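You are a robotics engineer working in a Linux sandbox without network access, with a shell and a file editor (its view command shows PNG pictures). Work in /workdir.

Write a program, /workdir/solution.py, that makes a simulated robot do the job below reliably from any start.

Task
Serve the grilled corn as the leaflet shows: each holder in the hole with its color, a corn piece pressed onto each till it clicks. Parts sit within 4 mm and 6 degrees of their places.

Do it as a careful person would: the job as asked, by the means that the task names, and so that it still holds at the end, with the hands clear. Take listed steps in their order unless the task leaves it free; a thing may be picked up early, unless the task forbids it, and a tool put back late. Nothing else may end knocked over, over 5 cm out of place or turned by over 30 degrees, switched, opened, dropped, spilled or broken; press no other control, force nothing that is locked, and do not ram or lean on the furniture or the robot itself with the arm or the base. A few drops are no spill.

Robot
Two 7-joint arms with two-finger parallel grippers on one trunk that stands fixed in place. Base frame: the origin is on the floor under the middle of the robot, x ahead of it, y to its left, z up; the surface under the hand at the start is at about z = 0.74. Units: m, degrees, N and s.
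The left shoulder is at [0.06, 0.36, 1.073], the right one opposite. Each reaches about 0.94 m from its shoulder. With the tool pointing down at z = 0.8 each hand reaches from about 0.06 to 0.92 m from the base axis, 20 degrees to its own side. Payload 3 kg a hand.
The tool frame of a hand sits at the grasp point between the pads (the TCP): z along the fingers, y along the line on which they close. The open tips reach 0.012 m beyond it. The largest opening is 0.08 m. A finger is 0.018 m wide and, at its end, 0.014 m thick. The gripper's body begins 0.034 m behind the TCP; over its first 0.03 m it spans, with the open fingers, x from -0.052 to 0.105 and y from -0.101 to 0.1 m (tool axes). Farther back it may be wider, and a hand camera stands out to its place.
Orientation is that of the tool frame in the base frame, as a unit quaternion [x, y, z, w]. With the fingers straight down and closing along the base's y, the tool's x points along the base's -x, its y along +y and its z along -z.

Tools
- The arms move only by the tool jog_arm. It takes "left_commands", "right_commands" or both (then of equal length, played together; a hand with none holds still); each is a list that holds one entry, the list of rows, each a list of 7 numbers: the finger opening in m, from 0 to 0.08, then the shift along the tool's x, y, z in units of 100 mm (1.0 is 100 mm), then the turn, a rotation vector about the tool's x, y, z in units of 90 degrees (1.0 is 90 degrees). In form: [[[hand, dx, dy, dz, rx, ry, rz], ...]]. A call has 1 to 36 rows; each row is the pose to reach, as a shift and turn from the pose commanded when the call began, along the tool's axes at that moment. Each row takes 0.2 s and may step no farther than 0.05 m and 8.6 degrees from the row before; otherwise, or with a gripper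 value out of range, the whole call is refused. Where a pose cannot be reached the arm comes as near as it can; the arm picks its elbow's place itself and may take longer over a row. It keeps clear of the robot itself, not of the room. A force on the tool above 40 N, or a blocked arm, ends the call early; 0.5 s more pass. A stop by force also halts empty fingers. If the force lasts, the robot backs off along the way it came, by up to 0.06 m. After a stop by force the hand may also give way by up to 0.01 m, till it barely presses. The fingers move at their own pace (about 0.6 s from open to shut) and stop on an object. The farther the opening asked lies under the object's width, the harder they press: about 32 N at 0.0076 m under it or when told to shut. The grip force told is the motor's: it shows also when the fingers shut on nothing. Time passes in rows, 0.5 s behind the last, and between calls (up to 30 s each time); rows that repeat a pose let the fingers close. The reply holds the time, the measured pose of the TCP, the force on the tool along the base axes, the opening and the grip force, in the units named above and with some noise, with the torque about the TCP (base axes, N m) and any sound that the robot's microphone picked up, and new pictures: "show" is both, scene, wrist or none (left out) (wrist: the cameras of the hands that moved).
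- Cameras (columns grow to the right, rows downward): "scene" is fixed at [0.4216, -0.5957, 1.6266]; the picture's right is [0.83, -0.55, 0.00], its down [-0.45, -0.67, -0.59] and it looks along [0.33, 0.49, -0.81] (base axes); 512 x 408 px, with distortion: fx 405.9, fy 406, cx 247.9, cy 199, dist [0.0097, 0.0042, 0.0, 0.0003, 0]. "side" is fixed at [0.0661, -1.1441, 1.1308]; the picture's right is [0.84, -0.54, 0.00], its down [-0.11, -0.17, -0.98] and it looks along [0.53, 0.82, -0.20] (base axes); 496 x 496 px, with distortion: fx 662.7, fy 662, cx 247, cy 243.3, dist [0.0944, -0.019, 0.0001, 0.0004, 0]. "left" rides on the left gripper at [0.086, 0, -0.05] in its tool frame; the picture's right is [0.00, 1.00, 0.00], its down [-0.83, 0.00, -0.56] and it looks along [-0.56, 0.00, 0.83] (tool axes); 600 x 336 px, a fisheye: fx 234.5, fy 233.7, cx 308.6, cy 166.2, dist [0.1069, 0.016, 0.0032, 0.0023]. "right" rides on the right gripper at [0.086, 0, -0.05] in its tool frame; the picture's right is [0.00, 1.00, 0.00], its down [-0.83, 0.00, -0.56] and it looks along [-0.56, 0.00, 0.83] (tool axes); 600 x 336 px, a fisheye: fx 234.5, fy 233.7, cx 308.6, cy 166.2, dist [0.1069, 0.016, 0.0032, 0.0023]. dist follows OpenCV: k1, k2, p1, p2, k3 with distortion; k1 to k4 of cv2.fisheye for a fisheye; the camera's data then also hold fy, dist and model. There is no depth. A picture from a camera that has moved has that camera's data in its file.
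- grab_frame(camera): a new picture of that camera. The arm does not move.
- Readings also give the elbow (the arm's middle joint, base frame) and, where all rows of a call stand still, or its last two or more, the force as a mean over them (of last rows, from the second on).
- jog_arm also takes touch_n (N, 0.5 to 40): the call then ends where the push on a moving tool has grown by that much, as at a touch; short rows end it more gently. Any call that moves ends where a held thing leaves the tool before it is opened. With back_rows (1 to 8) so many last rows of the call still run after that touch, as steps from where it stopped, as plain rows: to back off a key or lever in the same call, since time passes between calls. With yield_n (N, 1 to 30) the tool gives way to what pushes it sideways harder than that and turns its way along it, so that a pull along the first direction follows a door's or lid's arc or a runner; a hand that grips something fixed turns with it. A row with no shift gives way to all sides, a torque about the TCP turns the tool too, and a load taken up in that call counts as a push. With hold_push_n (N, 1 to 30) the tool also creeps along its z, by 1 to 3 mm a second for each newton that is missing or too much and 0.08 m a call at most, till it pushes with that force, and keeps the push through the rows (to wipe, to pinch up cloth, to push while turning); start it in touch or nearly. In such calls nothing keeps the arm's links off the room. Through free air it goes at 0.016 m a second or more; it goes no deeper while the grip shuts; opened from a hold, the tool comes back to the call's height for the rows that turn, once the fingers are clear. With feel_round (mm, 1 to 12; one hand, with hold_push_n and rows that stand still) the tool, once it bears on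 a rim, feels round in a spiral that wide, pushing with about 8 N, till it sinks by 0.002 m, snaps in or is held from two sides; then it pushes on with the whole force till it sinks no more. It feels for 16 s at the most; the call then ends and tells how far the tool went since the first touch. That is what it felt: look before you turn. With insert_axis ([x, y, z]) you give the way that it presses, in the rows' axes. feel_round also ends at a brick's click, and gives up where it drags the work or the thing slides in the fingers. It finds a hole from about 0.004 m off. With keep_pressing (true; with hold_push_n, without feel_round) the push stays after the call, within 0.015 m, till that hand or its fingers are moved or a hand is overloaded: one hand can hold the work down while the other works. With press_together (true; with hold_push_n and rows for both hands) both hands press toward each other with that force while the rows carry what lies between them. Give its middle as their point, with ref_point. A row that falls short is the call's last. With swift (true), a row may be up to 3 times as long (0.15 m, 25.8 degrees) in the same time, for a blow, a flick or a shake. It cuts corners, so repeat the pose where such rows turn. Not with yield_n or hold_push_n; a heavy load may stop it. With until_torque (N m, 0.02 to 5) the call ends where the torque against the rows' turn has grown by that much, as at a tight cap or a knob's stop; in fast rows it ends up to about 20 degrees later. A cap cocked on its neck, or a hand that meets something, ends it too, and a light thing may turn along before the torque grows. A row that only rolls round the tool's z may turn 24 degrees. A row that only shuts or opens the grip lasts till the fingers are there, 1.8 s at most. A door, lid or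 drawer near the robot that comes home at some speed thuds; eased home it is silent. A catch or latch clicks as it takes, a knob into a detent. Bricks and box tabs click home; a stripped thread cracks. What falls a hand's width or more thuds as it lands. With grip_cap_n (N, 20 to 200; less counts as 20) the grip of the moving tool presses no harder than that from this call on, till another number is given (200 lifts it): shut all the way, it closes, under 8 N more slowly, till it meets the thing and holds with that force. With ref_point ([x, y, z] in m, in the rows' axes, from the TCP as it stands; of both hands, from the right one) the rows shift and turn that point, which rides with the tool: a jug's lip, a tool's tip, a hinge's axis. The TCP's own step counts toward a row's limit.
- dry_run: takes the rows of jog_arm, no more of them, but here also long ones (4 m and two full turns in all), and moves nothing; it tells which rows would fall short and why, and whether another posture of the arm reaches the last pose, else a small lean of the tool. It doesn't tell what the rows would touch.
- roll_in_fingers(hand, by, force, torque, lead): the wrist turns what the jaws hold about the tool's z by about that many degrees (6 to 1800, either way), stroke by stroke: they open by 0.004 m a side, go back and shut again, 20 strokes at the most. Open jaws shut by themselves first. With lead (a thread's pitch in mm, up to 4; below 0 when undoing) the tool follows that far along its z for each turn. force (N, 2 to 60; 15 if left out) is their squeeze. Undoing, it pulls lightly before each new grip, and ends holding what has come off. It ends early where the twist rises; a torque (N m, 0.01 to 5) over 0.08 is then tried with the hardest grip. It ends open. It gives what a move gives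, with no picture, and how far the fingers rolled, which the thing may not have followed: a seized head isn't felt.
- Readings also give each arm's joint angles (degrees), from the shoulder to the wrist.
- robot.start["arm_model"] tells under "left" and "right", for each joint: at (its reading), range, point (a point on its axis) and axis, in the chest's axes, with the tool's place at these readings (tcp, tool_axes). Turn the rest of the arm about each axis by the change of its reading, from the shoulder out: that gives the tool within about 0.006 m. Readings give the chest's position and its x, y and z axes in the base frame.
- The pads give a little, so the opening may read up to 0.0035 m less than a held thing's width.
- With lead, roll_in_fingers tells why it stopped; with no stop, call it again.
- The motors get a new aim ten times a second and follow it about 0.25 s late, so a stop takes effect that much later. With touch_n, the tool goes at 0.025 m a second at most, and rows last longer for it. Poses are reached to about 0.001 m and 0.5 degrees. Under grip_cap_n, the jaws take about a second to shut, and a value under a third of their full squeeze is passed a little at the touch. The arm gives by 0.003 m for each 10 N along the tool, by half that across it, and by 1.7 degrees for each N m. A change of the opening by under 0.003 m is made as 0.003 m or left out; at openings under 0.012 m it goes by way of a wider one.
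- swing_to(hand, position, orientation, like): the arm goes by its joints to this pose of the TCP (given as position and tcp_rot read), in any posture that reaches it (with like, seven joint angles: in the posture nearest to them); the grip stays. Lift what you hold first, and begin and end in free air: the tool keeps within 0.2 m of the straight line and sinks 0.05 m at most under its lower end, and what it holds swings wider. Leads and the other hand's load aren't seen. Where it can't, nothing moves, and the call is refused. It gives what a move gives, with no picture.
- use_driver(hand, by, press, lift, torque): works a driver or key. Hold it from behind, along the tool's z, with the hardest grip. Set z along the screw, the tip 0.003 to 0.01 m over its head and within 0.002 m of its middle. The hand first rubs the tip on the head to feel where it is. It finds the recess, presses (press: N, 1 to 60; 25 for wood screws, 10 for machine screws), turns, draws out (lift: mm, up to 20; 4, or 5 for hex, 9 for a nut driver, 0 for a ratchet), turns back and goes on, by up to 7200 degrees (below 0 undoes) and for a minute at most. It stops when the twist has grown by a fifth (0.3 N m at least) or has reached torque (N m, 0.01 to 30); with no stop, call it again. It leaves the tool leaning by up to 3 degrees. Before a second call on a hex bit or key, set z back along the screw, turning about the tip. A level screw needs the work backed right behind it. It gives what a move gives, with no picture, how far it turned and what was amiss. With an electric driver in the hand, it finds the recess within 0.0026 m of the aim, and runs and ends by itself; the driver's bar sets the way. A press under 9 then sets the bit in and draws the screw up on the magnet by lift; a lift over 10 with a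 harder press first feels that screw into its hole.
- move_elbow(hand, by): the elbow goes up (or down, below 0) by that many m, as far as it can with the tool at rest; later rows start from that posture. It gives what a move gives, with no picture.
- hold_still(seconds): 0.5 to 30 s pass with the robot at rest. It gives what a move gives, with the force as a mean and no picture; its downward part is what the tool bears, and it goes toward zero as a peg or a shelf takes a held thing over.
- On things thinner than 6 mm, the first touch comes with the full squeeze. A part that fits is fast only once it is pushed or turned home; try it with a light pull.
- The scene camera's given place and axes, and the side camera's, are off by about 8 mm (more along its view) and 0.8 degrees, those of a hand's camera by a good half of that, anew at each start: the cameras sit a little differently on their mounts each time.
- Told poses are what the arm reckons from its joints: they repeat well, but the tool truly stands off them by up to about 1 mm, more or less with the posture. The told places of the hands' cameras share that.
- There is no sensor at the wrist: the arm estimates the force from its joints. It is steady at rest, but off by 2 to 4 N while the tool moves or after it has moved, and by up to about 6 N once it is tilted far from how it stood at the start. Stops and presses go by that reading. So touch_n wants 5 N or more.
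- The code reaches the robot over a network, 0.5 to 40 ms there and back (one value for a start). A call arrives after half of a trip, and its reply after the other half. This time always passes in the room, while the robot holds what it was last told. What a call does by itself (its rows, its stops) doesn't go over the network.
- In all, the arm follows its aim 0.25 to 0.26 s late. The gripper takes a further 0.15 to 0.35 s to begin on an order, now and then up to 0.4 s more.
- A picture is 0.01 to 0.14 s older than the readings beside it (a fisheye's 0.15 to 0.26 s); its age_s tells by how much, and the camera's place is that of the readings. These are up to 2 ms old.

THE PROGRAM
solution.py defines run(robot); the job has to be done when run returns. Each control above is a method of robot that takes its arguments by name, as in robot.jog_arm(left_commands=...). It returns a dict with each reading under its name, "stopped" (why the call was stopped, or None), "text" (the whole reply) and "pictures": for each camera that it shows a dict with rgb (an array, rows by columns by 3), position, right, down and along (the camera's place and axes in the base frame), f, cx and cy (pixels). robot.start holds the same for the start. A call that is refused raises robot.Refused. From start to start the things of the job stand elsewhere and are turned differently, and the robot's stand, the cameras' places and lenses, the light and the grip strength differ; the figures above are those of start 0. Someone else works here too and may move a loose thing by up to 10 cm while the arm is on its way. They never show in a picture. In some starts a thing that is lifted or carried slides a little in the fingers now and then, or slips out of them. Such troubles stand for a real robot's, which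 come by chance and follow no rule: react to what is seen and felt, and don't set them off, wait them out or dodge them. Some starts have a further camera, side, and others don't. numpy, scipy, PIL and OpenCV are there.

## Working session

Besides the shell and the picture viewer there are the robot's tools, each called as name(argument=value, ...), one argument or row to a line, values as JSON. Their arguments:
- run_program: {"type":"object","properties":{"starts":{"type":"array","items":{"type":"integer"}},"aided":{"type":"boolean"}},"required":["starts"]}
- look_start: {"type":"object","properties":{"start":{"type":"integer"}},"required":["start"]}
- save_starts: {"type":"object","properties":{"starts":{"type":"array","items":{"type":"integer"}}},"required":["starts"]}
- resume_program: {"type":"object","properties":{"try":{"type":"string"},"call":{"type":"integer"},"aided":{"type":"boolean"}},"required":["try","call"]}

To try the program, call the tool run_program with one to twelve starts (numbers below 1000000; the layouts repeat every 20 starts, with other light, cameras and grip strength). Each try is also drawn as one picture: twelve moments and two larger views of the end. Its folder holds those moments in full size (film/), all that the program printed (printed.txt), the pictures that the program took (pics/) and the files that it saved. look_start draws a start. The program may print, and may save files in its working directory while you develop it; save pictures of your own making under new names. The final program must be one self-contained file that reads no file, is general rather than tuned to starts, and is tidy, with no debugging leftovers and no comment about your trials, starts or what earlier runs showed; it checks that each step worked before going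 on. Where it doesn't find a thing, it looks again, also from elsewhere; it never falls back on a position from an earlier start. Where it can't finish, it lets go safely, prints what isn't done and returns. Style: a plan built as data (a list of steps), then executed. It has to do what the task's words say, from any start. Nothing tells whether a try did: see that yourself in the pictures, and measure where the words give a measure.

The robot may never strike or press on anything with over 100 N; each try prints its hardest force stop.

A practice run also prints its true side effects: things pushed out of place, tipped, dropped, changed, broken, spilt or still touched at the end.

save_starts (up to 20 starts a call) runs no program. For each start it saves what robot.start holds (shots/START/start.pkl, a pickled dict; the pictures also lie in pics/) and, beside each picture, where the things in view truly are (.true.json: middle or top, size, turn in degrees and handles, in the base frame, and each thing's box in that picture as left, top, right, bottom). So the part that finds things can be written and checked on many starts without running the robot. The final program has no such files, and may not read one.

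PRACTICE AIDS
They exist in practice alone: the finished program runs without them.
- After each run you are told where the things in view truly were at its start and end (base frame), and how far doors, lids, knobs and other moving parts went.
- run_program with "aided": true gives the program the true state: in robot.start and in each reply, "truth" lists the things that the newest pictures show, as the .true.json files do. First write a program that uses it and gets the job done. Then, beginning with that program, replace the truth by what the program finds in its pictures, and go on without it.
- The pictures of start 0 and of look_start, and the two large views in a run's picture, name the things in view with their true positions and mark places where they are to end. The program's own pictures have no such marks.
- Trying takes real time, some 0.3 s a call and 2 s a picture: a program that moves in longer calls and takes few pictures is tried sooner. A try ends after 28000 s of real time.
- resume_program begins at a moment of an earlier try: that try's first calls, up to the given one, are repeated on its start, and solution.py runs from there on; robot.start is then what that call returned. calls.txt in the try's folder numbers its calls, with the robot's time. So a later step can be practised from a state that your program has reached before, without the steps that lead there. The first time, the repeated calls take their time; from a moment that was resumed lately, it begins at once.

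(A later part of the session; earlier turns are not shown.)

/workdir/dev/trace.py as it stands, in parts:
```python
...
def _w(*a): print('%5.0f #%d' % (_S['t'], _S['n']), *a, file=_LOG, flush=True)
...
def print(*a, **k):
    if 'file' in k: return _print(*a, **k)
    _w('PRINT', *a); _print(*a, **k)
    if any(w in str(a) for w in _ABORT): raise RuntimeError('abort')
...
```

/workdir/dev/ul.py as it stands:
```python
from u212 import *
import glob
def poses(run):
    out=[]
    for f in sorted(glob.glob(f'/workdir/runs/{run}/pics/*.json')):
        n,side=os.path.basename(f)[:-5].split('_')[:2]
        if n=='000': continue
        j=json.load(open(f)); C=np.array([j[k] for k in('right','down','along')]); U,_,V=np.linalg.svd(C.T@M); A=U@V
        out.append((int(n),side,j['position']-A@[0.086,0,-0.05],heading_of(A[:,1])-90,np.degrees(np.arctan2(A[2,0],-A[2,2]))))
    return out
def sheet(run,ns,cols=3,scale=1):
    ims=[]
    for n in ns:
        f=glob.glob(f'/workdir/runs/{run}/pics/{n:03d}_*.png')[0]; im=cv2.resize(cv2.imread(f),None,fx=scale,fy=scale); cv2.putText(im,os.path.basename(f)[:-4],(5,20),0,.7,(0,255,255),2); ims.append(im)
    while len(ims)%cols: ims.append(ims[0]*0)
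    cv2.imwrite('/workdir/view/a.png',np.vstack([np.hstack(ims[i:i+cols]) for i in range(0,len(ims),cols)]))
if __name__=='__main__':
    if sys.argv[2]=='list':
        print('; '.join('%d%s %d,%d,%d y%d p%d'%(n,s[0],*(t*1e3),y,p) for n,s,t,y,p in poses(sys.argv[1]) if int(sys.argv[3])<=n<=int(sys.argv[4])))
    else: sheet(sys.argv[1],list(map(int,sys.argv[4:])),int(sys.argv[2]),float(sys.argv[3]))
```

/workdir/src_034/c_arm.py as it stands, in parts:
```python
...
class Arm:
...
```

```bash
cd /workdir; cat dev/trace.py | head -80; cat dev/build.sh; grep -n "stopped" src/*.py
```

```text
# ---------------------------------------------------------------- development trace (not part of the final program)
import pickle as _pk, time as _time, traceback as _tb
np.set_printoptions(suppress=True, precision=1, linewidth=200)
_LOG = open('trace.txt', 'w'); _PICS = []; _S = dict(truth=[], t=0, n=0)
def _w(*a): print('%5.0f #%d' % (_S['t'], _S['n']), *a, file=_LOG, flush=True)
def _true(part):
    key = 'piece' if part.shape is CORN else 'stand' if part.shape is RING else part.colour + ' corn'
    T = [t for t in _S['truth'] if key in t['name']]
    if not T: return None
    if part.shape is RING:
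        H = Stand(at_height(T[0]['centre'], STAND_TOP), T[0]['yaw']).place(HOLES); h = min(H, key=lambda h: apart(h, part.foot)); return 'err %s' % ((part.foot - h) * 1000)
    t = min(T, key=lambda t: np.linalg.norm(part.middle - t['centre']))
    return 'err %s tilt %s/%.0f' % ((part.middle - t['centre']) * 1000, t.get('tilt'), angle_between(part.axis, UP))
def _p(p): return None if p is None else '%s@%s%s sc %.2f %s' % (p.colour, p.middle * 1000, ' L%.0f' % heading_of(p.axis) if p.lying else ' INV' if p.axis[2] < 0 else '', p.score, _true(p) or '')
def note(tag, *a):
    if tag == 'cal': _w(tag, a[0].side, 'misfit %.2f' % a[1], a[0].camera.mount[:3] * 1000, a[2].centre * 1000, '%.1f' % a[2].yaw, a[2].colours, '%.2f' % a[3])
    elif tag in ('stock', 'again'): _w(tag, a[0].stand.centre * 1000, '%.1f' % a[0].stand.yaw, *['\n            ' + _p(p) for p in a[0].loose])
    elif tag == 'transfer': t = a[0]; _w('TRANSFER', t.arm.side, t.part.colour, 'lean', t.grip.lean, 'pick yaw %.0f pitch %.0f' % (t.pick.yaw, t.pick.pitch), '->', t.hole, t.goal.middle * 1000, 'lying' if t.goal.lying else '')
    elif tag == 'seated' and a[2].score < -0.5: pass
    elif tag in ('sight', 'mark', 'moved', 'seated'): _w(' ', tag, _p(a[2]), 'shift', (a[2].middle - a[1].middle) * 1000, *['%.2f' % x for x in a[3:]])
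    elif tag == 'there': _w(' ', tag, _p(a[2]), a[2] and (a[2].middle - a[1].middle) * 1000)
    elif tag == 'held':
        g = Grip.of(a[2], a[0].tcp, a[0].axes); _w(' ', tag, _p(a[2]), 'dfoot', (np.array(g.foot) - a[1].grip.foot) * 1000, 'dlean %.1f' % (g.lean - a[1].grip.lean), 'NOM', _true(a[1].grip.holding(a[1].part, a[0].tcp, a[0].axes)), 'yaw %.0f' % a[1].arm.pose.yaw)
    elif tag in ('rim', 'insert', 'feel', 'touch', 'press', 'setdown'): _w(' ', tag, (a[0].tcp - a[1].tcp) * 1000, _S['F'], a[2:])
    elif tag == 'push': _w('PUSH', a[0] and (a[0][0].side, a[0][1].tcp * 1000, a[0][2].tcp * 1000, round(a[0][1].yaw)))
    elif tag == 'ends': _w(' ', tag, a[0], '%.2f' % a[1])
    else: _w(' ', tag, *['%.2f' % x if isinstance(x, (float, np.floating)) else x for x in a])
    for x in a:
        if isinstance(x, Picture):
            for r in _PICS[::-1]:
                if r['shot'] is x.shot: r['notes'].append((tag, [(p.shape is CORN, p.shape is RING, p.colour, p.foot, p.axis, p.score) for p in a if isinstance(p, Part)])); break
_read = Arm.read
def _r(self, reply):
    _S['t'] = reply['time']; _S['F'] = reply[self.side + '_wrist_force']
    if reply.get('truth') is not None: _S['truth'] = reply['truth']
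    out = _read(self, reply)
    print(_S['n'], self.side[0], (self.tcp * 1000).round().astype(int), 'y%.0f p%.0f' % (self.pose.yaw, self.pose.pitch), np.round(reply[self.side + '_joint angles']).astype(int), (np.array(reply[self.side + '_elbow']) * 100).round().astype(int), file=_JL, flush=True)
    return out
_JL = open('joints.txt', 'w')
Arm.read = _r
_jog = Arm.command
def _j(self, rows, **k):
    _S['n'] += 1
    if _S['n'] > 900: raise RuntimeError('too many calls')
    try: reply = _jog(self, rows, **k)
    except Trouble as e: _w('   !!', e, self.tcp * 1000); raise
    heard = [l for l in reply['text'].split('\n') if 'heard' in l and 'snap' not in l]
    if heard or (reply['stopped'] and 'touch_n' not in k and 'feel_round' not in k): _w('   !!', heard, reply['stopped'], self.tcp * 1000)
    return reply
Arm.command = _j
_look = Arm.look
def _l(self):
    p = _look(self); shot = p.shot
    _PICS.append(dict(shot=shot, side=self.side, cam=self.camera, p=p.tcp, R=p.axes, width=p.opening, truth=_S['truth'], n=_S['n'], notes=[])); return p
Arm.look = _l
_print = print
def print(*a, **k):
    if 'file' in k: return _print(*a, **k)
    _w('PRINT', *a); _print(*a, **k)
    if any(w in str(a) for w in _ABORT): raise RuntimeError('abort')
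_ABORT = ('blocked', 'falls short')
_run = run
def run(robot):
    t0 = _time.process_time()
    try: _run(robot)
    except Exception: _w(_tb.format_exc()); raise
    finally:
        _w('cpu %.0f' % (_time.process_time() - t0))
        for r in _PICS:
            c = r.pop('cam'); r['mount'], r['gain'] = c.mount, c.gain
            r['shot'] = dict(r['shot'], rgb=None)
        _pk.dump(_PICS, open('log.pkl', 'wb'))
#!/bin/bash
cd /workdir; cat src/*.py dev/trace.py > solution.py; python3 -m py_compile solution.py && wc -l solution.py
src/c_arm.py:165:        if "left the tool" in (reply["stopped"] or ""):
src/c_arm.py:184:        """Goes straight towards a pose until it is there or is stopped; gives the last reply."""
src/c_arm.py:193:            if reply["stopped"] or count <= 24 or np.linalg.norm(self.tcp - poses[-1].tcp) > 0.02:
src/c_arm.py:200:            stopped = self.slide(goal, step)["stopped"]
src/c_arm.py:201:            if stopped:
src/c_arm.py:203:                raise Trouble(f"the {self.side} arm was stopped: {stopped}")
src/c_arm.py:217:        return bool(self.slide(goal, step, touch_n=force)["stopped"])
```

View /workdir/runs/038_start633/film.png

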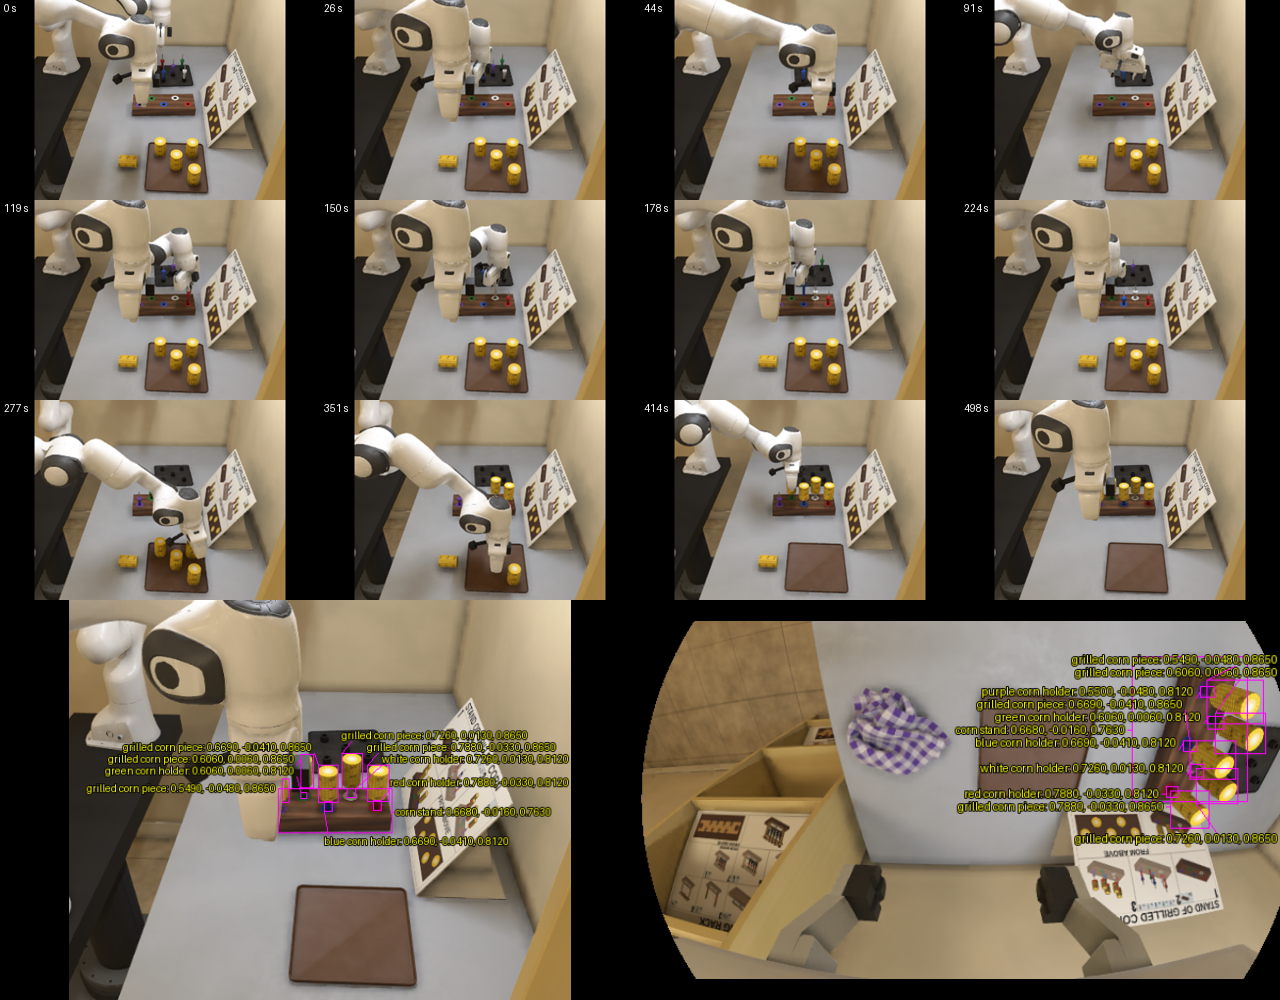

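```bash
cd /workdir; cat src/*.py dev/trace.py > solution.py; cat >> solution.py <<'EOF'

_cmd2 = Arm.command
def _j2(self, rows, **k):
    reply = _cmd2(self, rows, **k)
    if reply['stopped']: _w('   STOP', reply['stopped'][:200], sorted(k), self.tcp * 1000, reply[self.side + '_wrist_force'], [f.name for f in _tb.extract_stack()[-7:-1]])
    return reply
Arm.command = _j2
EOF
python3 -m py_compile solution.py && echo ok; sed -n 150,235p src/c_arm.py
```

```text
ok
    # -- moving

    def read(self, reply):
        self.tcp, self.width = np.array(reply[self.side + "_position"]), reply[self.side + "_width"]
        self.axes, self.joints = Rotation.from_quat(reply[self.side + "_tcp_rot"]).as_matrix(), reply[self.side + "_joint angles"]
        yaw = self.pose.yaw + (heading_of(self.axes[:, 1]) - 90 - self.pose.yaw + 180) % 360 - 180
        self.pose = Pose(self.tcp, yaw, np.degrees(np.arctan2(self.axes[2, 0], -self.axes[2, 2])))

    def command(self, control, **arguments):
        try:
            reply = control(**arguments)
        except self.robot.Refused as refusal:
            raise Trouble(f"a move was refused: {refusal}") from refusal
        self.read(reply)
        self.clicks += "snap" in reply["text"]
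        if "left the tool" in (reply["stopped"] or ""):
            raise Slip("the part slipped out of the fingers")
        return reply

    def jog(self, rows, **options):
        commands = {self.side + "_commands": [[[float(v) for v in (self.opening, *row)] for row in rows]]}
        return self.command(self.robot.jog_arm, **commands, **options)

    def straighten(self):
        """The elbow drifts sideways over many moves; this brings it back on top while the hand stays."""
        like = self.joints_for(self.pose) if abs(self.joints[2]) > 12 else None
        if like is not None and abs(like[0] - self.joints[0]) < 90:
            self.command(self.robot.swing_to, hand=self.side, position=self.tcp.tolist(),
                         orientation=Rotation.from_matrix(self.axes).as_quat().tolist(), like=like.tolist())

    def still(self, rows, **options):
        return self.jog([[0] * 6] * rows, **options)

    def slide(self, goal, step=0.035, **options):
        """Goes straight towards a pose until it is there or is stopped; gives the last reply."""
        while True:
            start = self.pose
            turning = np.hypot(goal.yaw - start.yaw, goal.pitch - start.pitch)
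            count = int(max((np.linalg.norm(goal.tcp - start.tcp) + 0.0026 * turning) / step, turning / 7)) + 1
            poses = [self.drawn_in(start.towards(goal, i / count)) for i in range(1, min(count, 24) + 1)]
            reply = self.jog([[*(pose.tcp - self.tcp) @ self.axes * 10,
                               *Rotation.from_matrix(self.axes.T @ pose.axes).as_rotvec(degrees=True) / 90]
                              for pose in poses], **options)
            if reply["stopped"] or count <= 24 or np.linalg.norm(self.tcp - poses[-1].tcp) > 0.02:
                return reply

    def move(self, goal, within=0.004, step=0.035):
        """Goes to a pose through free air."""
        goal = self.drawn_in(goal)
        for _ in range(3):
            stopped = self.slide(goal, step)["stopped"]
            if stopped:
                self.bumps += 1
                raise Trouble(f"the {self.side} arm was stopped: {stopped}")
            askew = Rotation.from_matrix(self.axes.T @ goal.axes).magnitude()
            if np.linalg.norm(goal.tcp - self.tcp) < within and askew < 8 * within:
                return
        if np.linalg.norm(goal.tcp - self.tcp) > 0.004 or askew > 0.04:
            raise Trouble(f"the {self.side} arm falls short of a pose")

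    def rise(self):
        """Goes straight up, over everything on the table."""
        if self.tcp[2] < 0.96:
            self.slide(self.pose.at_height(0.98), 0.025)

    def feel_towards(self, goal, force=7, step=0.005):
        """Goes slowly to a pose; tells whether it touched something on the way."""
        return bool(self.slide(goal, step, touch_n=force)["stopped"])

    def lower(self, goal, within):
        """Comes down gently over a pose, and then goes to it exactly."""
        self.move(goal.at_height(max(self.tcp[2], goal.tcp[2])))
        if self.feel_towards(goal):
            raise Trouble("the part met something on its way down")
        self.move(goal, within)

    def fingers(self, opening):
        if opening != self.opening:
            self.opening = opening
            self.still(2)

    def release(self):
        self.fingers(min(self.width + 0.02, 0.08))

    def press_down(self, force, rows, **options):
        self.still(rows, hold_push_n=force, insert_axis=[float(v) for v in -UP @ self.axes], **options)
```

run_program(
  starts=[633],
)

```text
start 633: the program ran to its end; ended at 477 s after 304 calls; force stops 0; side effects: none; picture: runs/039_start633/film.png
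truly, at the start (base frame, m): corn stand middle [0.668, -0.016, 0.763], turned -176.0 degrees; red corn holder middle [0.651, 0.343, 0.801], turned -85.0 degrees; white corn holder middle [0.781, 0.233, 0.801], turned -85.0 degrees; blue corn holder middle [0.661, 0.223, 0.801], turned -85.0 degrees; green corn holder middle [0.771, 0.352, 0.801], turned -85.0 degrees; purple corn holder middle [0.716, 0.288, 0.801], turned -85.0 degrees; grilled corn piece middle [0.793, -0.316, 0.78], turned 90.0 degrees; grilled corn piece middle [0.793, -0.448, 0.78], turned 90.0 degrees; grilled corn piece middle [0.727, -0.382, 0.78], turned 90.0 degrees; grilled corn piece middle [0.661, -0.316, 0.78], turned 90.0 degrees; grilled corn piece middle [0.534, -0.383, 0.764], turned -9.0 degrees; black prep tray middle [0.716, 0.288, 0.752], turned -85.0 degrees; brown prep tray middle [0.727, -0.382, 0.745], turned -90.0 degrees; corn leaflet middle [0.963, -0.07, 0.873], turned -90.0 degrees
truly, at the end (base frame, m): corn stand middle [0.668, -0.016, 0.763], turned -176.0 degrees; red corn holder middle [0.789, -0.033, 0.812], turned -111.0 degrees; white corn holder middle [0.726, 0.013, 0.812], turned -103.0 degrees; blue corn holder middle [0.67, -0.041, 0.812], turned -91.0 degrees; green corn holder middle [0.606, 0.006, 0.812], turned -118.0 degrees; purple corn holder middle [0.55, -0.048, 0.812], turned -90.0 degrees; grilled corn piece middle [0.789, -0.033, 0.865], turned 96.0 degrees; grilled corn piece middle [0.606, 0.006, 0.865], turned 101.0 degrees; grilled corn piece middle [0.67, -0.041, 0.865], turned 120.0 degrees; grilled corn piece middle [0.726, 0.013, 0.865], turned 101.0 degrees; grilled corn piece middle [0.55, -0.048, 0.865], turned -103.0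 degrees
The corn is served.
```

```bash
cd /workdir; python3 dev/final.py >/dev/null; cmp solution.py dev/solution_038.py && echo restored; grep STOP runs/039_start633/trace.txt | cut -c1-260; python3 - <<'EOF'
def load(p):
    r=[l.split() for l in open(p)]; t=[float(x[1]) for x in r]
    return [(int(x[0]),x[3],round(b-a,1)) for x,a,b in zip(r,[0]+t,t)]
a=load('/workdir/runs/038_start633/calls.txt'); b=load('/workdir/runs/039_start633/calls.txt')
import difflib
k=lambda r:[(x[1],round(x[2])) for x in r]
for op,i1,i2,j1,j2 in difflib.SequenceMatcher(None,k(a),k(b),autojunk=False).get_opcodes():
    if op!='equal' and (i2-i1!=j2-j1 or any(abs(x[2]-y[2])>0.8 for x,y in zip(a[i1:i2],b[j1:j2]))): print(op,a[i1:i2],b[j1:j2])
EOF
```

```text
restored
  112 #62    STOP stopped in row 7 (left hand): the force on the tool changed by as much as was asked; the commanded pose now lies on the row's line, as far along as the tool got ['left_commands', 'touch_n'] [789.4 -34.2 844.9] [2.4, -0.8, 1.1] ['attempt', 'de
  143 #85    STOP stopped in row 7 (left hand): the force on the tool changed by as much as was asked; the commanded pose now lies on the row's line, as far along as the tool got ['left_commands', 'touch_n'] [726.   12.8 843.5] [0.8, 0.0, 1.5] ['attempt', 'del
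  176 #109    STOP stopped in row 7 (left hand): the force on the tool changed by as much as was asked; the commanded pose now lies on the row's line, as far along as the tool got ['left_commands', 'touch_n'] [669.6 -41.5 843.3] [0.9, -0.3, 1.1] ['attempt', 'd
  209 #132    STOP stopped in row 7 (left hand): the force on the tool changed by as much as was asked; the commanded pose now lies on the row's line, as far along as the tool got ['left_commands', 'touch_n'] [606.7   4.9 842.6] [1.2, 1.0, 1.7] ['attempt', 'de
  242 #155    STOP stopped in row 7 (left hand): the force on the tool changed by as much as was asked; the commanded pose now lies on the row's line, as far along as the tool got ['left_commands', 'touch_n'] [549.5 -49.1 843.3] [1.4, 0.2, 1.6] ['attempt', 'de
  278 #179    STOP stopped in row 13 (right hand): the force on the tool changed by as much as was asked; the commanded pose now lies on the row's line, as far along as the tool got ['right_commands', 'touch_n'] [792.6 -32.1 880.7] [1.7, -1.6, 1.1] ['attempt',
  315 #203    STOP stopped in row 13 (right hand): the force on the tool changed by as much as was asked; the commanded pose now lies on the row's line, as far along as the tool got ['right_commands', 'touch_n'] [726.3  13.7 881.2] [0.3, -0.5, 0.9] ['attempt',
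  352 #226    STOP stopped in row 13 (right hand): the force on the tool changed by as much as was asked; the commanded pose now lies on the row's line, as far along as the tool got ['right_commands', 'touch_n'] [668.3 -40.2 880.4] [3.0, -0.7, 1.8] ['attempt',
  390 #251    STOP stopped in row 13 (right hand): the force on the tool changed by as much as was asked; the commanded pose now lies on the row's line, as far along as the tool got ['right_commands', 'touch_n'] [608.7   6.3 880.1] [1.9, -1.4, -0.1] ['attempt'
  434 #276    STOP stopped in row 13 (right hand): the force on the tool changed by as much as was asked; the commanded pose now lies on the row's line, as far along as the tool got ['right_commands', 'touch_n'] [ 599.5 -181.8  796.3] [2.0, -0.3, 1.4] ['attemp
  464 #297    STOP stopped in row 13 (right hand): the force on the tool changed by as much as was asked; the commanded pose now lies on the row's line, as far along as the tool got ['right_commands', 'touch_n'] [550.9 -47.3 882. ] [2.4, 0.0, 0.8] ['attempt', 
replace [(11, 'jog_arm', 6.1)] [(11, 'jog_arm', 5.0)]
replace [(30, 'jog_arm', 5.3)] [(30, 'jog_arm', 4.1)]
replace [(41, 'jog_arm', 26.0)] [(41, 'jog_arm', 15.2)]
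insert [] [(49, 'jog_arm', 1.4), (50, 'jog_arm', 0.9), (51, 'jog_arm', 0.7), (52, 'jog_arm', 1.2), (53, 'jog_arm', 3.5), (54, 'jog_arm', 0.9), (55, 'jog_arm', 0.8), (56, 'jog_arm', 0.8)]
insert [] [(62, 'jog_arm', 2.2), (63, 'jog_arm', 1.1), (64, 'jog_arm', 1.3), (65, 'jog_arm', 0.7), (66, 'jog_arm', 1.5), (67, 'jog_arm', 2.5), (68, 'jog_arm', 0.8), (69, 'jog_arm', 0.7), (70, 'jog_arm', 3.2), (71, 'jog_arm', 0.7), (72, 'jog_arm', 1.4), (73, 'jog_arm', 0.9), (74, 'jog_arm', 0.7), (75, 'jog_arm', 1.4), (76, 'jog_arm', 2.1)]
replace [(77, 'jog_arm', 0.9), (78, 'jog_arm', 0.7), (79, 'jog_arm', 1.0), (80, 'jog_arm', 2.3), (81, 'jog_arm', 0.7), (82, 'jog_arm', 0.7), (83, 'jog_arm', 3.5), (84, 'jog_arm', 2.1), (85, 'jog_arm', 1.1), (86, 'jog_arm', 1.2), (87, 'jog_arm', 0.8), (88, 'jog_arm', 1.7), (89, 'jog_arm', 2.2), (90, 'jog_arm', 0.7), (91, 'jog_arm', 0.8), (92, 'jog_arm', 0.7), (93, 'jog_arm', 3.1), (94, 'jog_arm', 0.7), (95, 'jog_arm', 1.4), (96, 'jog_arm', 0.9), (97, 'jog_arm', 0.7), (98, 'jog_arm', 1.5), (99, 'jog_arm', 2.1)] [(100, 'swing_to', 1.0)]
insert [] [(117, 'jog_arm', 3.1)]
replace [(117, 'jog_arm', 3.1)] [(119, 'jog_arm', 1.6)]
delete [(121, 'jog_arm', 0.7), (122, 'jog_arm', 1.5)] []
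delete [(124, 'swing_to', 1.1)] []
delete [(163, 'jog_arm', 3.7), (164, 'jog_arm', 0.7), (165, 'jog_arm', 0.8), (166, 'jog_arm', 3.5), (167, 'jog_arm', 0.7), (168, 'jog_arm', 2.1), (169, 'jog_arm', 1.0), (170, 'jog_arm', 0.7), (171, 'jog_arm', 2.4)] []
delete [(173, 'jog_arm', 1.5), (174, 'jog_arm', 2.2), (175, 'jog_arm', 2.1), (176, 'jog_arm', 0.8), (177, 'jog_arm', 3.2), (178, 'jog_arm', 2.3), (179, 'jog_arm', 2.2), (180, 'jog_arm', 1.1), (181, 'jog_arm', 0.7), (182, 'jog_arm', 0.7), (183, 'jog_arm', 1.8), (184, 'jog_arm', 2.7), (185, 'jog_arm', 0.9), (186, 'jog_arm', 0.7)] []
replace [(196, 'jog_arm', 2.8), (197, 'jog_arm', 0.9)] [(172, 'jog_arm', 2.3)]
insert [] [(176, 'jog_arm', 0.7)]
insert [] [(210, 'jog_arm', 3.1), (211, 'jog_arm', 1.0), (212, 'jog_arm', 0.7), (213, 'jog_arm', 0.8)]
insert [] [(215, 'jog_arm', 0.7), (216, 'jog_arm', 2.1), (217, 'jog_arm', 0.9), (218, 'jog_arm', 0.8), (219, 'jog_arm', 2.1), (220, 'jog_arm', 3.2), (221, 'jog_arm', 0.9), (222, 'jog_arm', 0.7), (223, 'jog_arm', 1.4), (224, 'jog_arm', 1.9), (225, 'jog_arm', 0.7), (226, 'jog_arm', 3.3), (227, 'jog_arm', 2.3), (228, 'jog_arm', 2.2), (229, 'jog_arm', 1.1), (230, 'jog_arm', 0.8), (231, 'jog_arm', 0.7), (232, 'jog_arm', 1.4), (233, 'jog_arm', 3.5), (234, 'jog_arm', 0.9), (235, 'jog_arm', 0.8)]
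delete [(250, 'jog_arm', 0.8), (251, 'jog_arm', 0.7)] []
```

```bash
cd /workdir; python3 - <<'EOF'
def load(p):
    r=[l.split() for l in open(p)]; t=[float(x[1]) for x in r]
    return [(int(x[0]),x[3],round(b-a,1)) for x,a,b in zip(r,[0]+t,t)]
a=load('/workdir/runs/038_start633/calls.txt'); b=load('/workdir/runs/039_start633/calls.txt')
for s in range(40,305,24):
    print(s+1,'A',' '.join('%4.1f%s'%(x[2],'s' if x[1]=='swing_to' else ' ') for x in a[s:s+24]))
    print(s+1,'B',' '.join('%4.1f%s'%(x[2],'s' if x[1]=='swing_to' else ' ') for x in b[s:s+24]))
EOF
cat > solution.py <<'EOF'
def run(robot):
    print(robot.start.get("stopped"))
    print(robot.start["text"][:900])
EOF
```

```text
41 A 26.0   4.7   1.2s  2.5   0.7   0.8   3.1   0.7   1.5   0.9   0.7   1.4   3.6   0.9   0.7   1.0   2.3   0.7   0.7   0.7   3.7   2.1   1.1   1.2 
41 B 15.2   4.7   1.2s  2.5   0.7   0.8   3.1   0.7   1.4   0.9   0.7   1.2   3.5   0.9   0.8   0.8   2.3   0.7   0.7   0.7   3.5   2.2   1.1   1.3 
65 A  0.7   1.5   2.5   0.8   0.8   3.1   0.7   1.5   0.9   0.7   1.5   2.1   0.9   0.7   1.0   2.3   0.7   0.7   3.5   2.1   1.1   1.2   0.8   1.7 
65 B  0.7   1.5   2.5   0.8   0.7   3.2   0.7   1.4   0.9   0.7   1.4   2.1   0.9   0.8   0.8   2.3   0.7   0.7   0.7   3.5   2.0   1.1   1.1   0.7 
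89 A  2.2   0.7   0.8   0.7   3.1   0.7   1.4   0.9   0.7   1.5   2.1   0.9   0.8   0.8   2.4   0.7   0.7   0.7   3.5   2.0   1.1   1.1   0.7   1.3 
89 B  1.7   2.1   0.7   0.8   3.1   0.7   1.6   0.9   0.7   1.5   2.1   1.0s  1.1   0.7   0.9   2.3   0.7   0.7   0.7   3.7   2.1   1.3   1.1   0.7 
113 A  3.2   0.7   0.8   0.7   3.1   0.7   1.4   1.0   0.7   1.5   3.3   1.1s  1.0   0.7   0.9   2.3   0.7   0.7   0.7   3.9   2.0   1.3   1.1   0.7 
113 B  1.3   3.2   0.7   0.8   3.1   0.7   1.6   0.9   0.7   1.4   3.3   1.0   0.7   0.8   2.3   0.7   0.7   0.7   3.7   2.0   1.3   1.1   0.7   1.4 
137 A  1.6   2.7   0.7   0.8   3.2   0.7   1.4   0.9   0.7   1.5   2.7   0.9   0.7   0.9   2.3   0.7   0.7   0.7   3.6   1.9   1.3   1.1   0.7   1.3 
137 B  2.7   0.7   0.8   3.1   0.7   1.4   0.9   0.7   1.5   2.7   0.9   0.7   0.9   2.3   0.7   0.7   0.8   3.7   1.9   1.3   1.1   0.7   1.3   1.1 
161 A  1.1   3.7   3.7   0.7   0.8   3.5   0.7   2.1   1.0   0.7   2.4   3.0   1.5   2.2   2.1   0.8   3.2   2.3   2.2   1.1   0.7   0.7   1.8   2.7 
161 B  3.7   3.3   0.8   0.8   0.7   3.7   0.7   1.9   1.0   0.7   2.1   2.3   0.8   1.6   1.9   0.7   0.7   0.8   3.3   2.3   2.2   1.1   0.8   0.7 
185 A  0.9   0.7   0.8   0.7   0.8   3.7   0.7   1.9   0.9   0.7   2.2   2.8   0.9   0.7   1.9   1.9   0.7   0.7   3.3   2.3   2.1   1.1   0.8   0.7 
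185 B  1.6   2.7   1.1   0.7   0.9   3.5   0.7   2.1   0.9   0.8   2.2   2.8   0.8   0.7   1.5   1.9   0.7   0.7   3.3   2.3   2.2   1.2   0.7   0.8 
209 A  1.7   3.1   0.9   0.7   0.9   3.7   0.7   2.1   0.9   0.8   2.5   3.2   0.7   0.8   1.7   2.0   0.7   0.7   3.3   2.3   2.1   1.1   0.8   0.7 
209 B  1.4   3.1   1.0   0.7   0.8   3.7   0.7   2.1   0.9   0.8   2.1   3.2   0.9   0.7   1.4   1.9   0.7   3.3   2.3   2.2   1.1   0.8   0.7   1.4 
233 A  1.3   3.5   1.0   0.7   1.0   3.7   0.7   1.9   1.1   0.7   2.4   3.5   0.9   0.7   1.7   1.9   0.7   0.8   0.7   3.2   2.3   2.1   1.1   0.7 
233 B  3.5   0.9   0.8   0.7   0.8   0.7   3.7   0.7   1.9   0.9   0.7   2.2   3.5   0.9   0.7   1.5   2.2   0.7   3.2   2.3   2.3   1.1   0.7   0.7 
257 A  0.8   3.2   0.9   0.7   4.7   2.3   0.7   0.9   3.7   0.8   2.0   1.0   0.7   2.5   3.7   1.5   0.7   1.8   1.3   0.7   3.2   1.5   1.1   1.6 
257 B  3.2   1.0   0.7   4.1   2.3   0.7   0.9   3.7   0.7   1.9   0.9   0.7   2.4   3.9   1.5   0.7   1.6   1.4   0.7   3.0   1.3   1.2   1.5   1.1 
281 A  1.1   2.3   1.1   0.7   0.9   3.7   0.7   1.9   0.9   0.7   2.7   1.7   0.7   0.7   2.0   2.0   0.7   3.0   2.3   2.2   1.1   0.8   0.7   0.8 
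281 B  2.4   1.2   0.7   0.8   3.8   0.7   1.8   1.0   0.7   2.1   1.7   1.0   0.7   1.3   1.9   0.7   3.1   2.4   2.5   1.2   0.7   0.7   0.8   4.1 
305 A  4.3 
305 B 
```

resume_program(
  try="038_start633",
  call=170,
)

```text
start 633: the program ran to its end; ended at 279 s after 0 calls; force stops 1, the hardest at 40 N; side effects: grilled cob1 is still touched; picture: runs/040_start633/film.png
truly, at the start (base frame, m): corn stand middle [0.668, -0.016, 0.763], turned -176.0 degrees; red corn holder middle [0.651, 0.343, 0.801], turned -85.0 degrees; white corn holder middle [0.781, 0.233, 0.801], turned -85.0 degrees; blue corn holder middle [0.661, 0.223, 0.801], turned -85.0 degrees; green corn holder middle [0.771, 0.352, 0.801], turned -85.0 degrees; purple corn holder middle [0.716, 0.288, 0.801], turned -85.0 degrees; grilled corn piece middle [0.793, -0.316, 0.78], turned 90.0 degrees; grilled corn piece middle [0.793, -0.448, 0.78], turned 90.0 degrees; grilled corn piece middle [0.727, -0.382, 0.78], turned 90.0 degrees; grilled corn piece middle [0.661, -0.316, 0.78], turned 90.0 degrees; grilled corn piece middle [0.534, -0.383, 0.764], turned -9.0 degrees; black prep tray middle [0.716, 0.288, 0.752], turned -85.0 degrees; brown prep tray middle [0.727, -0.382, 0.745], turned -90.0 degrees; corn leaflet middle [0.963, -0.07, 0.873], turned -90.0 degrees
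truly, at the end (base frame, m): corn stand middle [0.668, -0.016, 0.763], turned -176.0 degrees; red corn holder middle [0.789, -0.033, 0.812], turned -112.0 degrees; white corn holder middle [0.726, 0.013, 0.812], turned -104.0 degrees; blue corn holder middle [0.669, -0.04, 0.812], turned -91.0 degrees; green corn holder middle [0.606, 0.006, 0.812], turned -118.0 degrees; purple corn holder middle [0.55, -0.048, 0.812], turned -88.0 degrees; grilled corn piece middle [0.793, -0.317, 0.82], turned 90.0 degrees; grilled corn piece middle [0.793, -0.448, 0.78], turned 90.0 degrees; grilled corn piece middle [0.727, -0.382, 0.78], turned 90.0 degrees; grilled corn piece middle [0.661, -0.316, 0.78], turned 90.0 degrees; grilled corn piece middle [0.534, -0.383, 0.764], turned -9.0 degrees; brown prep tray middle [0.727, -0.382, 0.745], turned -90.0 degrees; corn leaflet middle [0.963, -0.07, 0.873], turned -90.0 degrees; napkin middle [0.676, -0.684, 0.757], its own corners [[0.654, -0.685, 0.74], [0.609, -0.757, 0.741], [0.703, -0.686, 0.741], [0.711, -0.56, 0.743]], 23% lying open
None
time: 279.1
left_position: [0.6002, 0.4396, 1.1807]
left_tcp_rot: [0.001, 1.0, 0.0, -0.002]
left_wrist_force: [1.1, -0.2, -0.6]
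left_mean force: [1.09, -0.17, -0.48]
left_torque: [-0.12, -0.04, 0.0]
left_width: 0.0242
left_grasp_force: 0.2
left_joint angles: [10.7, -3.2, -18.5, 105.9, -1.0, 77.3, -7.7]
left_elbow: [0.1238, 0.375, 1.3929]
right_position: [0.7953, -0.3161, 0.834]
right_tcp_rot: [-0.16, 0.985, 0.011, 0.069]
right_wrist_force: [1.3, -1.3, -1.6]
right_mean force: [1.35, -1.24, -1.62]
right_torque: [-0.04, 0.22, 0.14]
right_width: 0.0468
right_grasp_force: 39.4
right_joint angles: [3.2, 46.4, 0.0, 87.0, 3.3, 39.0, -17.7]
right_elbow: [0.3449, -0.344, 1.2309]
right joints allow a turn about the tool's z of: [160.0, -220.0]
chest position: [0.0, -0.0, 1.0729]
chest axes: [[1.0, 0.0, 0.0], [0.0, 1.0, 0.0], [0.0, 0.0, 1.0]]
stops so far: 1, the hardest at 40 N
```

```bash
cd /workdir; cat > solution.py <<'EOF'
def run(robot):
    print(robot.start.get("stopped"))
    print([l for l in robot.start["text"].split("\n") if "stop" in l or "position" in l or "wrist_force" in l or "width" in l])
EOF
python3 dev/ul.py 038_start633 list 0 60 2>&1 | head -70; sed -n 1,175p runs/039_start633/trace.txt | grep -v STOP | cut -c1-170 | sed -n 1,75p
```

```text
6l 519,421,1032 y0 p0; 8l 729,330,1030 y0 p0; 12l 568,81,1052 y0 p0; 15l 661,23,971 y-80 p0; 18l 577,27,981 y-25 p-18; 21l 648,-9,921 y-15 p0; 23l 662,1,981 y-5 p17; 26l 641,-45,971 y49 p0; 31r 519,-420,1031 y0 p0; 33r 728,-329,1030 y0 p0; 36r 569,-80,1052 y0 p0; 39r 641,9,971 y-50 p0; 41r 567,-29,981 y4 p-18; 44r 648,-26,921 y14 p0; 47r 678,-19,982 y24 p17; 50r 659,-61,970 y79 p0; 57l 633,343,902 y-1 p-14
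   31 #21 cal left misfit 0.23 [-5.8  2.1  4. ] [667.8 -16.  787.5] 184.1 ('red', 'white', 'blue', 'green', 'purple') 1.39
   62 #40 cal right misfit 0.19 [ 3.1  3.9 -1.4] [667.9 -15.7 787.8] 183.4 ('red', 'white', 'blue', 'green', 'purple') 1.43
   62 #40 stock [667.9 -15.7 787.8] 183.4 
            red@[651.3 343.1 801. ] sc 0.89  
            white@[781.3 233.6 801. ] sc 0.84  
            blue@[662.6 223.9 801. ] sc 0.93  
            green@[771.9 354.5 801. ] sc 0.89  
            purple@[717.  288.2 801. ] sc 0.93  
            corn@[ 796.3 -315.8  778. ] sc 0.96  
            corn@[ 662.  -316.2  778. ] sc 0.87  
            corn@[ 794.9 -449.8  778. ] sc 0.87  
            corn@[ 728.6 -383.2  778. ] sc 0.82  
            corn@[ 534.5 -382.5  765.5] L-1 sc 0.81 
   62 #40 TRANSFER left red lean -14 pick yaw -2 pitch -14 -> red [789.2 -33.5 812.8] 
   87 #45   sight red@[652.6 342.8 801. ] sc 0.84  shift [ 1.3 -0.3  0. ]
   91 #48   there red@[652.6 343.3 801. ] sc 0.75  [0.  0.5 0. ]
   94 #51   held red@[652.5 342.6 841.2] sc 0.95  dfoot [ 0.1  0.5 -0.2] dlean -0.0 NOM None yaw -2
  101 #55   held red@[788.6 -32.8 897.1] sc 0.97  dfoot [0.4 0.1 0.1] dlean -0.2 NOM None yaw -28
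  101 #55   mark red@[789.  -33.8 787.8] sc 0.98  shift [-0.1 -0.4  0. ]
  112 #62   insert [ 0.3 -0.2 -0.5] [2.4, -0.8, 1.1] ()
  115 #65   seated red@[788.6 -33.8 812.8] sc 0.75  shift [-0.5 -0.4  0. ] 0.95
  115 #65 TRANSFER left white lean 0 pick yaw -10 pitch 0 -> white [726.3  12.9 812.8] 
  120 #68   sight white@[780.4 232.8 801. ] sc 0.83  shift [-0.9 -0.8  0. ]
  124 #71   there white@[781.4 232.8 801. ] sc 0.80  [1. 0. 0.]
  127 #74   held white@[780.4 233.2 840.1] sc 0.92  dfoot [ 0.2  0.3 -0.7] dlean -0.1 NOM None yaw -10
  132 #78   held white@[726.4  13.  899.5] sc 0.87  dfoot [ 0.4  0.3 -0.8] dlean -0.2 NOM None yaw -28
  132 #78   mark white@[725.7  13.  787.8] sc 1.00  shift [-0.6  0.1  0. ]
  143 #85   insert [ 0.2  0.3 -0. ] [0.8, 0.0, 1.5] ()
  146 #88   seated white@[726.   13.1 812.8] sc 0.83  shift [-0.3  0.2  0. ] 0.63
  146 #88 TRANSFER left blue lean 0 pick yaw -13 pitch 0 -> blue [669.4 -40.6 812.8] 
  150 #91   sight blue@[660.9 223.2 801. ] sc 0.79  shift [-1.7 -0.7  0. ]
  155 #94   there blue@[661.3 223.5 801. ] sc 0.69  [0.4 0.2 0. ]
  158 #97   held blue@[660.5 223.6 840.8] sc 0.97  dfoot [ 0.2  0.1 -0.3] dlean -0.1 NOM None yaw -13
  165 #102   held blue@[669.5 -39.7 897.5] sc 0.96  dfoot [-0.2  0.4 -0.4] dlean 0.1 NOM None yaw -18
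  165 #102   mark blue@[669.  -41.  787.8] sc 1.00  shift [-0.4 -0.4  0. ]
  176 #109   insert [ 0.1  0.1 -0.3] [0.9, -0.3, 1.1] ()
  179 #112   seated blue@[668.8 -40.8 812.8] sc 0.73  shift [-0.5 -0.2  0. ] 0.95
  179 #112 TRANSFER left green lean 0 pick yaw -0 pitch 0 -> green [606.5   5.7 812.8] 
  184 #115   sight green@[770.6 352.3 801. ] sc 0.81  shift [-1.3 -2.2  0. ]
  189 #118   there green@[771.5 352.9 801. ] sc 0.85  [0.9 0.5 0. ]
  192 #121   held green@[770.4 353.2 841.7] sc 0.97  dfoot [ 0.2  0.6 -1.2] dlean -0.2 NOM None yaw -0
  198 #125   held green@[606.2   5.1 897.7] sc 0.91  dfoot [-0.4  0.  -0.2] dlean 0.3 NOM None yaw -33
  198 #125   mark green@[605.7   5.4 787.8] sc 1.00  shift [-0.7 -0.3  0. ]
  209 #132   insert [ 0.4 -0.1 -0.7] [1.2, 1.0, 1.7] ()
  212 #135   seated green@[605.9   5.7 812.8] sc 0.70  shift [-0.6  0.   0. ] 0.95
  212 #135 TRANSFER left purple lean 0 pick yaw -6 pitch 0 -> purple [549.6 -47.8 812.8] 
  217 #138   sight purple@[715.6 287.9 801. ] sc 0.81  shift [-1.4 -0.3  0. ]
  222 #141   there purple@[716.7 288.  801. ] sc 0.67  [1.1 0.1 0. ]
  225 #144   held purple@[715.1 288.8 839.5] sc 0.96  dfoot [-0.3  0.5 -0.5] dlean 0.1 NOM None yaw -6
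  230 #148   held purple@[549.4 -46.7 898.6] sc 0.92  dfoot [-0.1  0.8 -0.7] dlean 0.0 NOM None yaw -10
  230 #148   mark purple@[549.2 -48.4 787.8] sc 1.00  shift [-0.4 -0.6  0. ]
  242 #155   insert [ 0.3  0.1 -0.3] [1.4, 0.2, 1.6] ()
  245 #158   seated purple@[549.  -48.6 812.8] sc 0.72  shift [-0.6 -0.8  0. ] 0.95
  245 #158 TRANSFER right corn lean -8 pick yaw 18 pitch -8 -> red [789.2 -33.5 865.8] 
  255 #163   sight corn@[ 795.7 -316.   778. ] sc 0.91  shift [-0.6 -0.2  0. ]
  261 #167   there corn@[ 794.2 -316.3  778. ] sc 0.95  [-1.6 -0.3  0. ]
  264 #170   held corn@[ 794.5 -316.4  817.9] sc 0.94  dfoot [-0.6 -0.  -0.4] dlean 0.3 NOM None yaw 18
  270 #173   held corn@[788.7 -33.9 950.9] sc 0.80  dfoot [-0.4 -0.  -0.6] dlean 0.6 NOM None yaw 24
  270 #173   seated red@[789.5 -33.5 812.8] sc 0.72  shift [ 0.4 -0.   0. ] 0.95
  278 #179   touch [ 0.8  0.3 -0.8] [1.7, -1.6, 1.1] ()
  281 #180   press [ 1.1  1.1 -2.4] [1.3, -1.3, 21.7] (1,)
  286 #184   seated corn@[789.1 -32.9 865.8] sc 0.95  shift [-0.   0.5  0. ] 0.00
  286 #184 TRANSFER right corn lean 0 pick yaw 4 pitch 0 -> white [726.3  12.9 865.8] 
  292 #188   sight corn@[ 660.5 -316.2  778. ] sc 0.83  shift [-1.5  0.   0. ]
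  297 #191   there corn@[ 660.5 -316.3  778. ] sc 0.88  [ 0.  -0.1  0. ]
  301 #194   held corn@[ 661.1 -315.7  817.2] sc 0.87  dfoot [ 0.  -0.   0.8] dlean -0.8 NOM None yaw 4
  307 #198   held corn@[726.   13.6 950.5] sc 0.86  dfoot [ 0.1 -0.   0.4] dlean -0.2 NOM None yaw 14
  307 #198   seated white@[726.6  13.2 812.8] sc 0.78  shift [0.4 0.3 0. ] 0.79
  315 #203   touch [-0.1  0.6 -1.5] [0.3, -0.5, 0.9] ()
  318 #204   press [ 1.4  0.9 -3. ] [-1.2, -4.0, 20.4] (1,)
  322 #208   seated corn@[725.3  13.3 865.8] sc 0.96  shift [-0.9  0.5  0. ] 0.00
  322 #208 TRANSFER right corn lean 0 pick yaw -2 pitch 0 -> blue [669.4 -40.6 865.8] 
  329 #212   sight corn@[ 727.2 -382.5  778. ] sc 0.81  shift [-1.3  0.7  0. ]
  334 #215   there corn@[ 728.5 -383.   778. ] sc 0.88  [ 1.2 -0.5  0. ]
  338 #218   held corn@[ 728.4 -382.1  818.1] sc 0.92  dfoot [-0.1 -0.  -0.2] dlean 0.3 NOM None yaw -2
```

resume_program(
  try="038_start633",
  call=113,
)

```text
start 633: the program ran to its end; ended at 196 s after 0 calls; force stops 1, the hardest at 40 N; side effects: none; picture: runs/041_start633/film.png
truly, at the start (base frame, m): corn stand middle [0.668, -0.016, 0.763], turned -176.0 degrees; red corn holder middle [0.651, 0.343, 0.801], turned -85.0 degrees; white corn holder middle [0.781, 0.233, 0.801], turned -85.0 degrees; blue corn holder middle [0.661, 0.223, 0.801], turned -85.0 degrees; green corn holder middle [0.771, 0.352, 0.801], turned -85.0 degrees; purple corn holder middle [0.716, 0.288, 0.801], turned -85.0 degrees; grilled corn piece middle [0.793, -0.316, 0.78], turned 90.0 degrees; grilled corn piece middle [0.793, -0.448, 0.78], turned 90.0 degrees; grilled corn piece middle [0.727, -0.382, 0.78], turned 90.0 degrees; grilled corn piece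 middle [0.661, -0.316, 0.78], turned 90.0 degrees; grilled corn piece middle [0.534, -0.383, 0.764], turned -9.0 degrees; black prep tray middle [0.716, 0.288, 0.752], turned -85.0 degrees; brown prep tray middle [0.727, -0.382, 0.745], turned -90.0 degrees; corn leaflet middle [0.963, -0.07, 0.873], turned -90.0 degrees
truly, at the end (base frame, m): corn stand middle [0.668, -0.016, 0.763], turned -176.0 degrees; red corn holder middle [0.789, -0.033, 0.812], turned -112.0 degrees; white corn holder middle [0.726, 0.013, 0.812], turned -104.0 degrees; blue corn holder middle [0.669, -0.04, 0.812], turned -91.0 degrees; green corn holder middle [0.771, 0.352, 0.801], turned -85.0 degrees; purple corn holder middle [0.716, 0.288, 0.801], turned -85.0 degrees; grilled corn piece middle [0.793, -0.316, 0.78], turned 90.0 degrees; grilled corn piece middle [0.793, -0.448, 0.78], turned 90.0 degrees; grilled corn piece middle [0.727, -0.382, 0.78], turned 90.0 degrees; grilled corn piece middle [0.661, -0.316, 0.78], turned 90.0 degrees; grilled corn piece middle [0.534, -0.383, 0.764], turned -9.0 degrees; black prep tray middle [0.716, 0.288, 0.752], turned -85.0 degrees
None
['left_position: [0.7742, 0.3531, 0.9005]', 'left_wrist_force: [1.4, -0.2, 0.5]', 'left_width: 0.0305', 'right_position: [0.6001, -0.5304, 1.1793]', 'right_wrist_force: [1.5, -0.9, 0.3]', 'right_width: 0.0799', 'chest position: [0.0, -0.0002, 1.0729]', 'stops so far: 1, the hardest at 40 N']
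```

resume_program(
  try="038_start633",
  call=60,
)

```text
start 633: the program ran to its end; ended at 120 s after 0 calls; force stops 0; side effects: holder red is still touched; picture: runs/042_start633/film.png
truly, at the start (base frame, m): corn stand middle [0.668, -0.016, 0.763], turned -176.0 degrees; red corn holder middle [0.651, 0.343, 0.801], turned -85.0 degrees; white corn holder middle [0.781, 0.233, 0.801], turned -85.0 degrees; blue corn holder middle [0.661, 0.223, 0.801], turned -85.0 degrees; green corn holder middle [0.771, 0.352, 0.801], turned -85.0 degrees; purple corn holder middle [0.716, 0.288, 0.801], turned -85.0 degrees; grilled corn piece middle [0.793, -0.316, 0.78], turned 90.0 degrees; grilled corn piece middle [0.793, -0.448, 0.78], turned 90.0 degrees; grilled corn piece middle [0.727, -0.382, 0.78], turned 90.0 degrees; grilled corn piece middle [0.661, -0.316, 0.78], turned 90.0 degrees; grilled corn piece middle [0.534, -0.383, 0.764], turned -9.0 degrees; black prep tray middle [0.716, 0.288, 0.752], turned -85.0 degrees; brown prep tray middle [0.727, -0.382, 0.745], turned -90.0 degrees; corn leaflet middle [0.963, -0.07, 0.873], turned -90.0 degrees
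truly, at the end (base frame, m): corn stand middle [0.668, -0.016, 0.763], turned -176.0 degrees; red corn holder middle [0.789, -0.034, 0.856], turned -113.0 degrees; white corn holder middle [0.781, 0.233, 0.801], turned -85.0 degrees; blue corn holder middle [0.661, 0.223, 0.801], turned -85.0 degrees; green corn holder middle [0.771, 0.352, 0.801], turned -85.0 degrees; purple corn holder middle [0.716, 0.288, 0.801], turned -85.0 degrees; grilled corn piece middle [0.793, -0.316, 0.78], turned 90.0 degrees; grilled corn piece middle [0.793, -0.448, 0.78], turned 90.0 degrees; grilled corn piece middle [0.727, -0.382, 0.78], turned 90.0 degrees; grilled corn piece middle [0.661, -0.316, 0.78], turned 90.0 degrees; grilled corn piece middle [0.534, -0.383, 0.764], turned -9.0 degrees; corn leaflet middle [0.963, -0.07, 0.873], turned -90.0 degrees; black prep tray middle [0.716, 0.288, 0.752], turned -85.0 degrees; brown prep tray middle [0.727, -0.382, 0.745], turned -90.0 degrees
None
['left_position: [0.7898, -0.0348, 0.8887]', 'left_wrist_force: [1.4, -0.6, 0.2]', 'left_width: 0.0043', 'right_position: [0.6001, -0.5303, 1.1793]', 'right_wrist_force: [1.3, -0.3, 0.0]', 'right_width: 0.0799', 'chest position: [0.0, -0.0, 1.0729]']
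```

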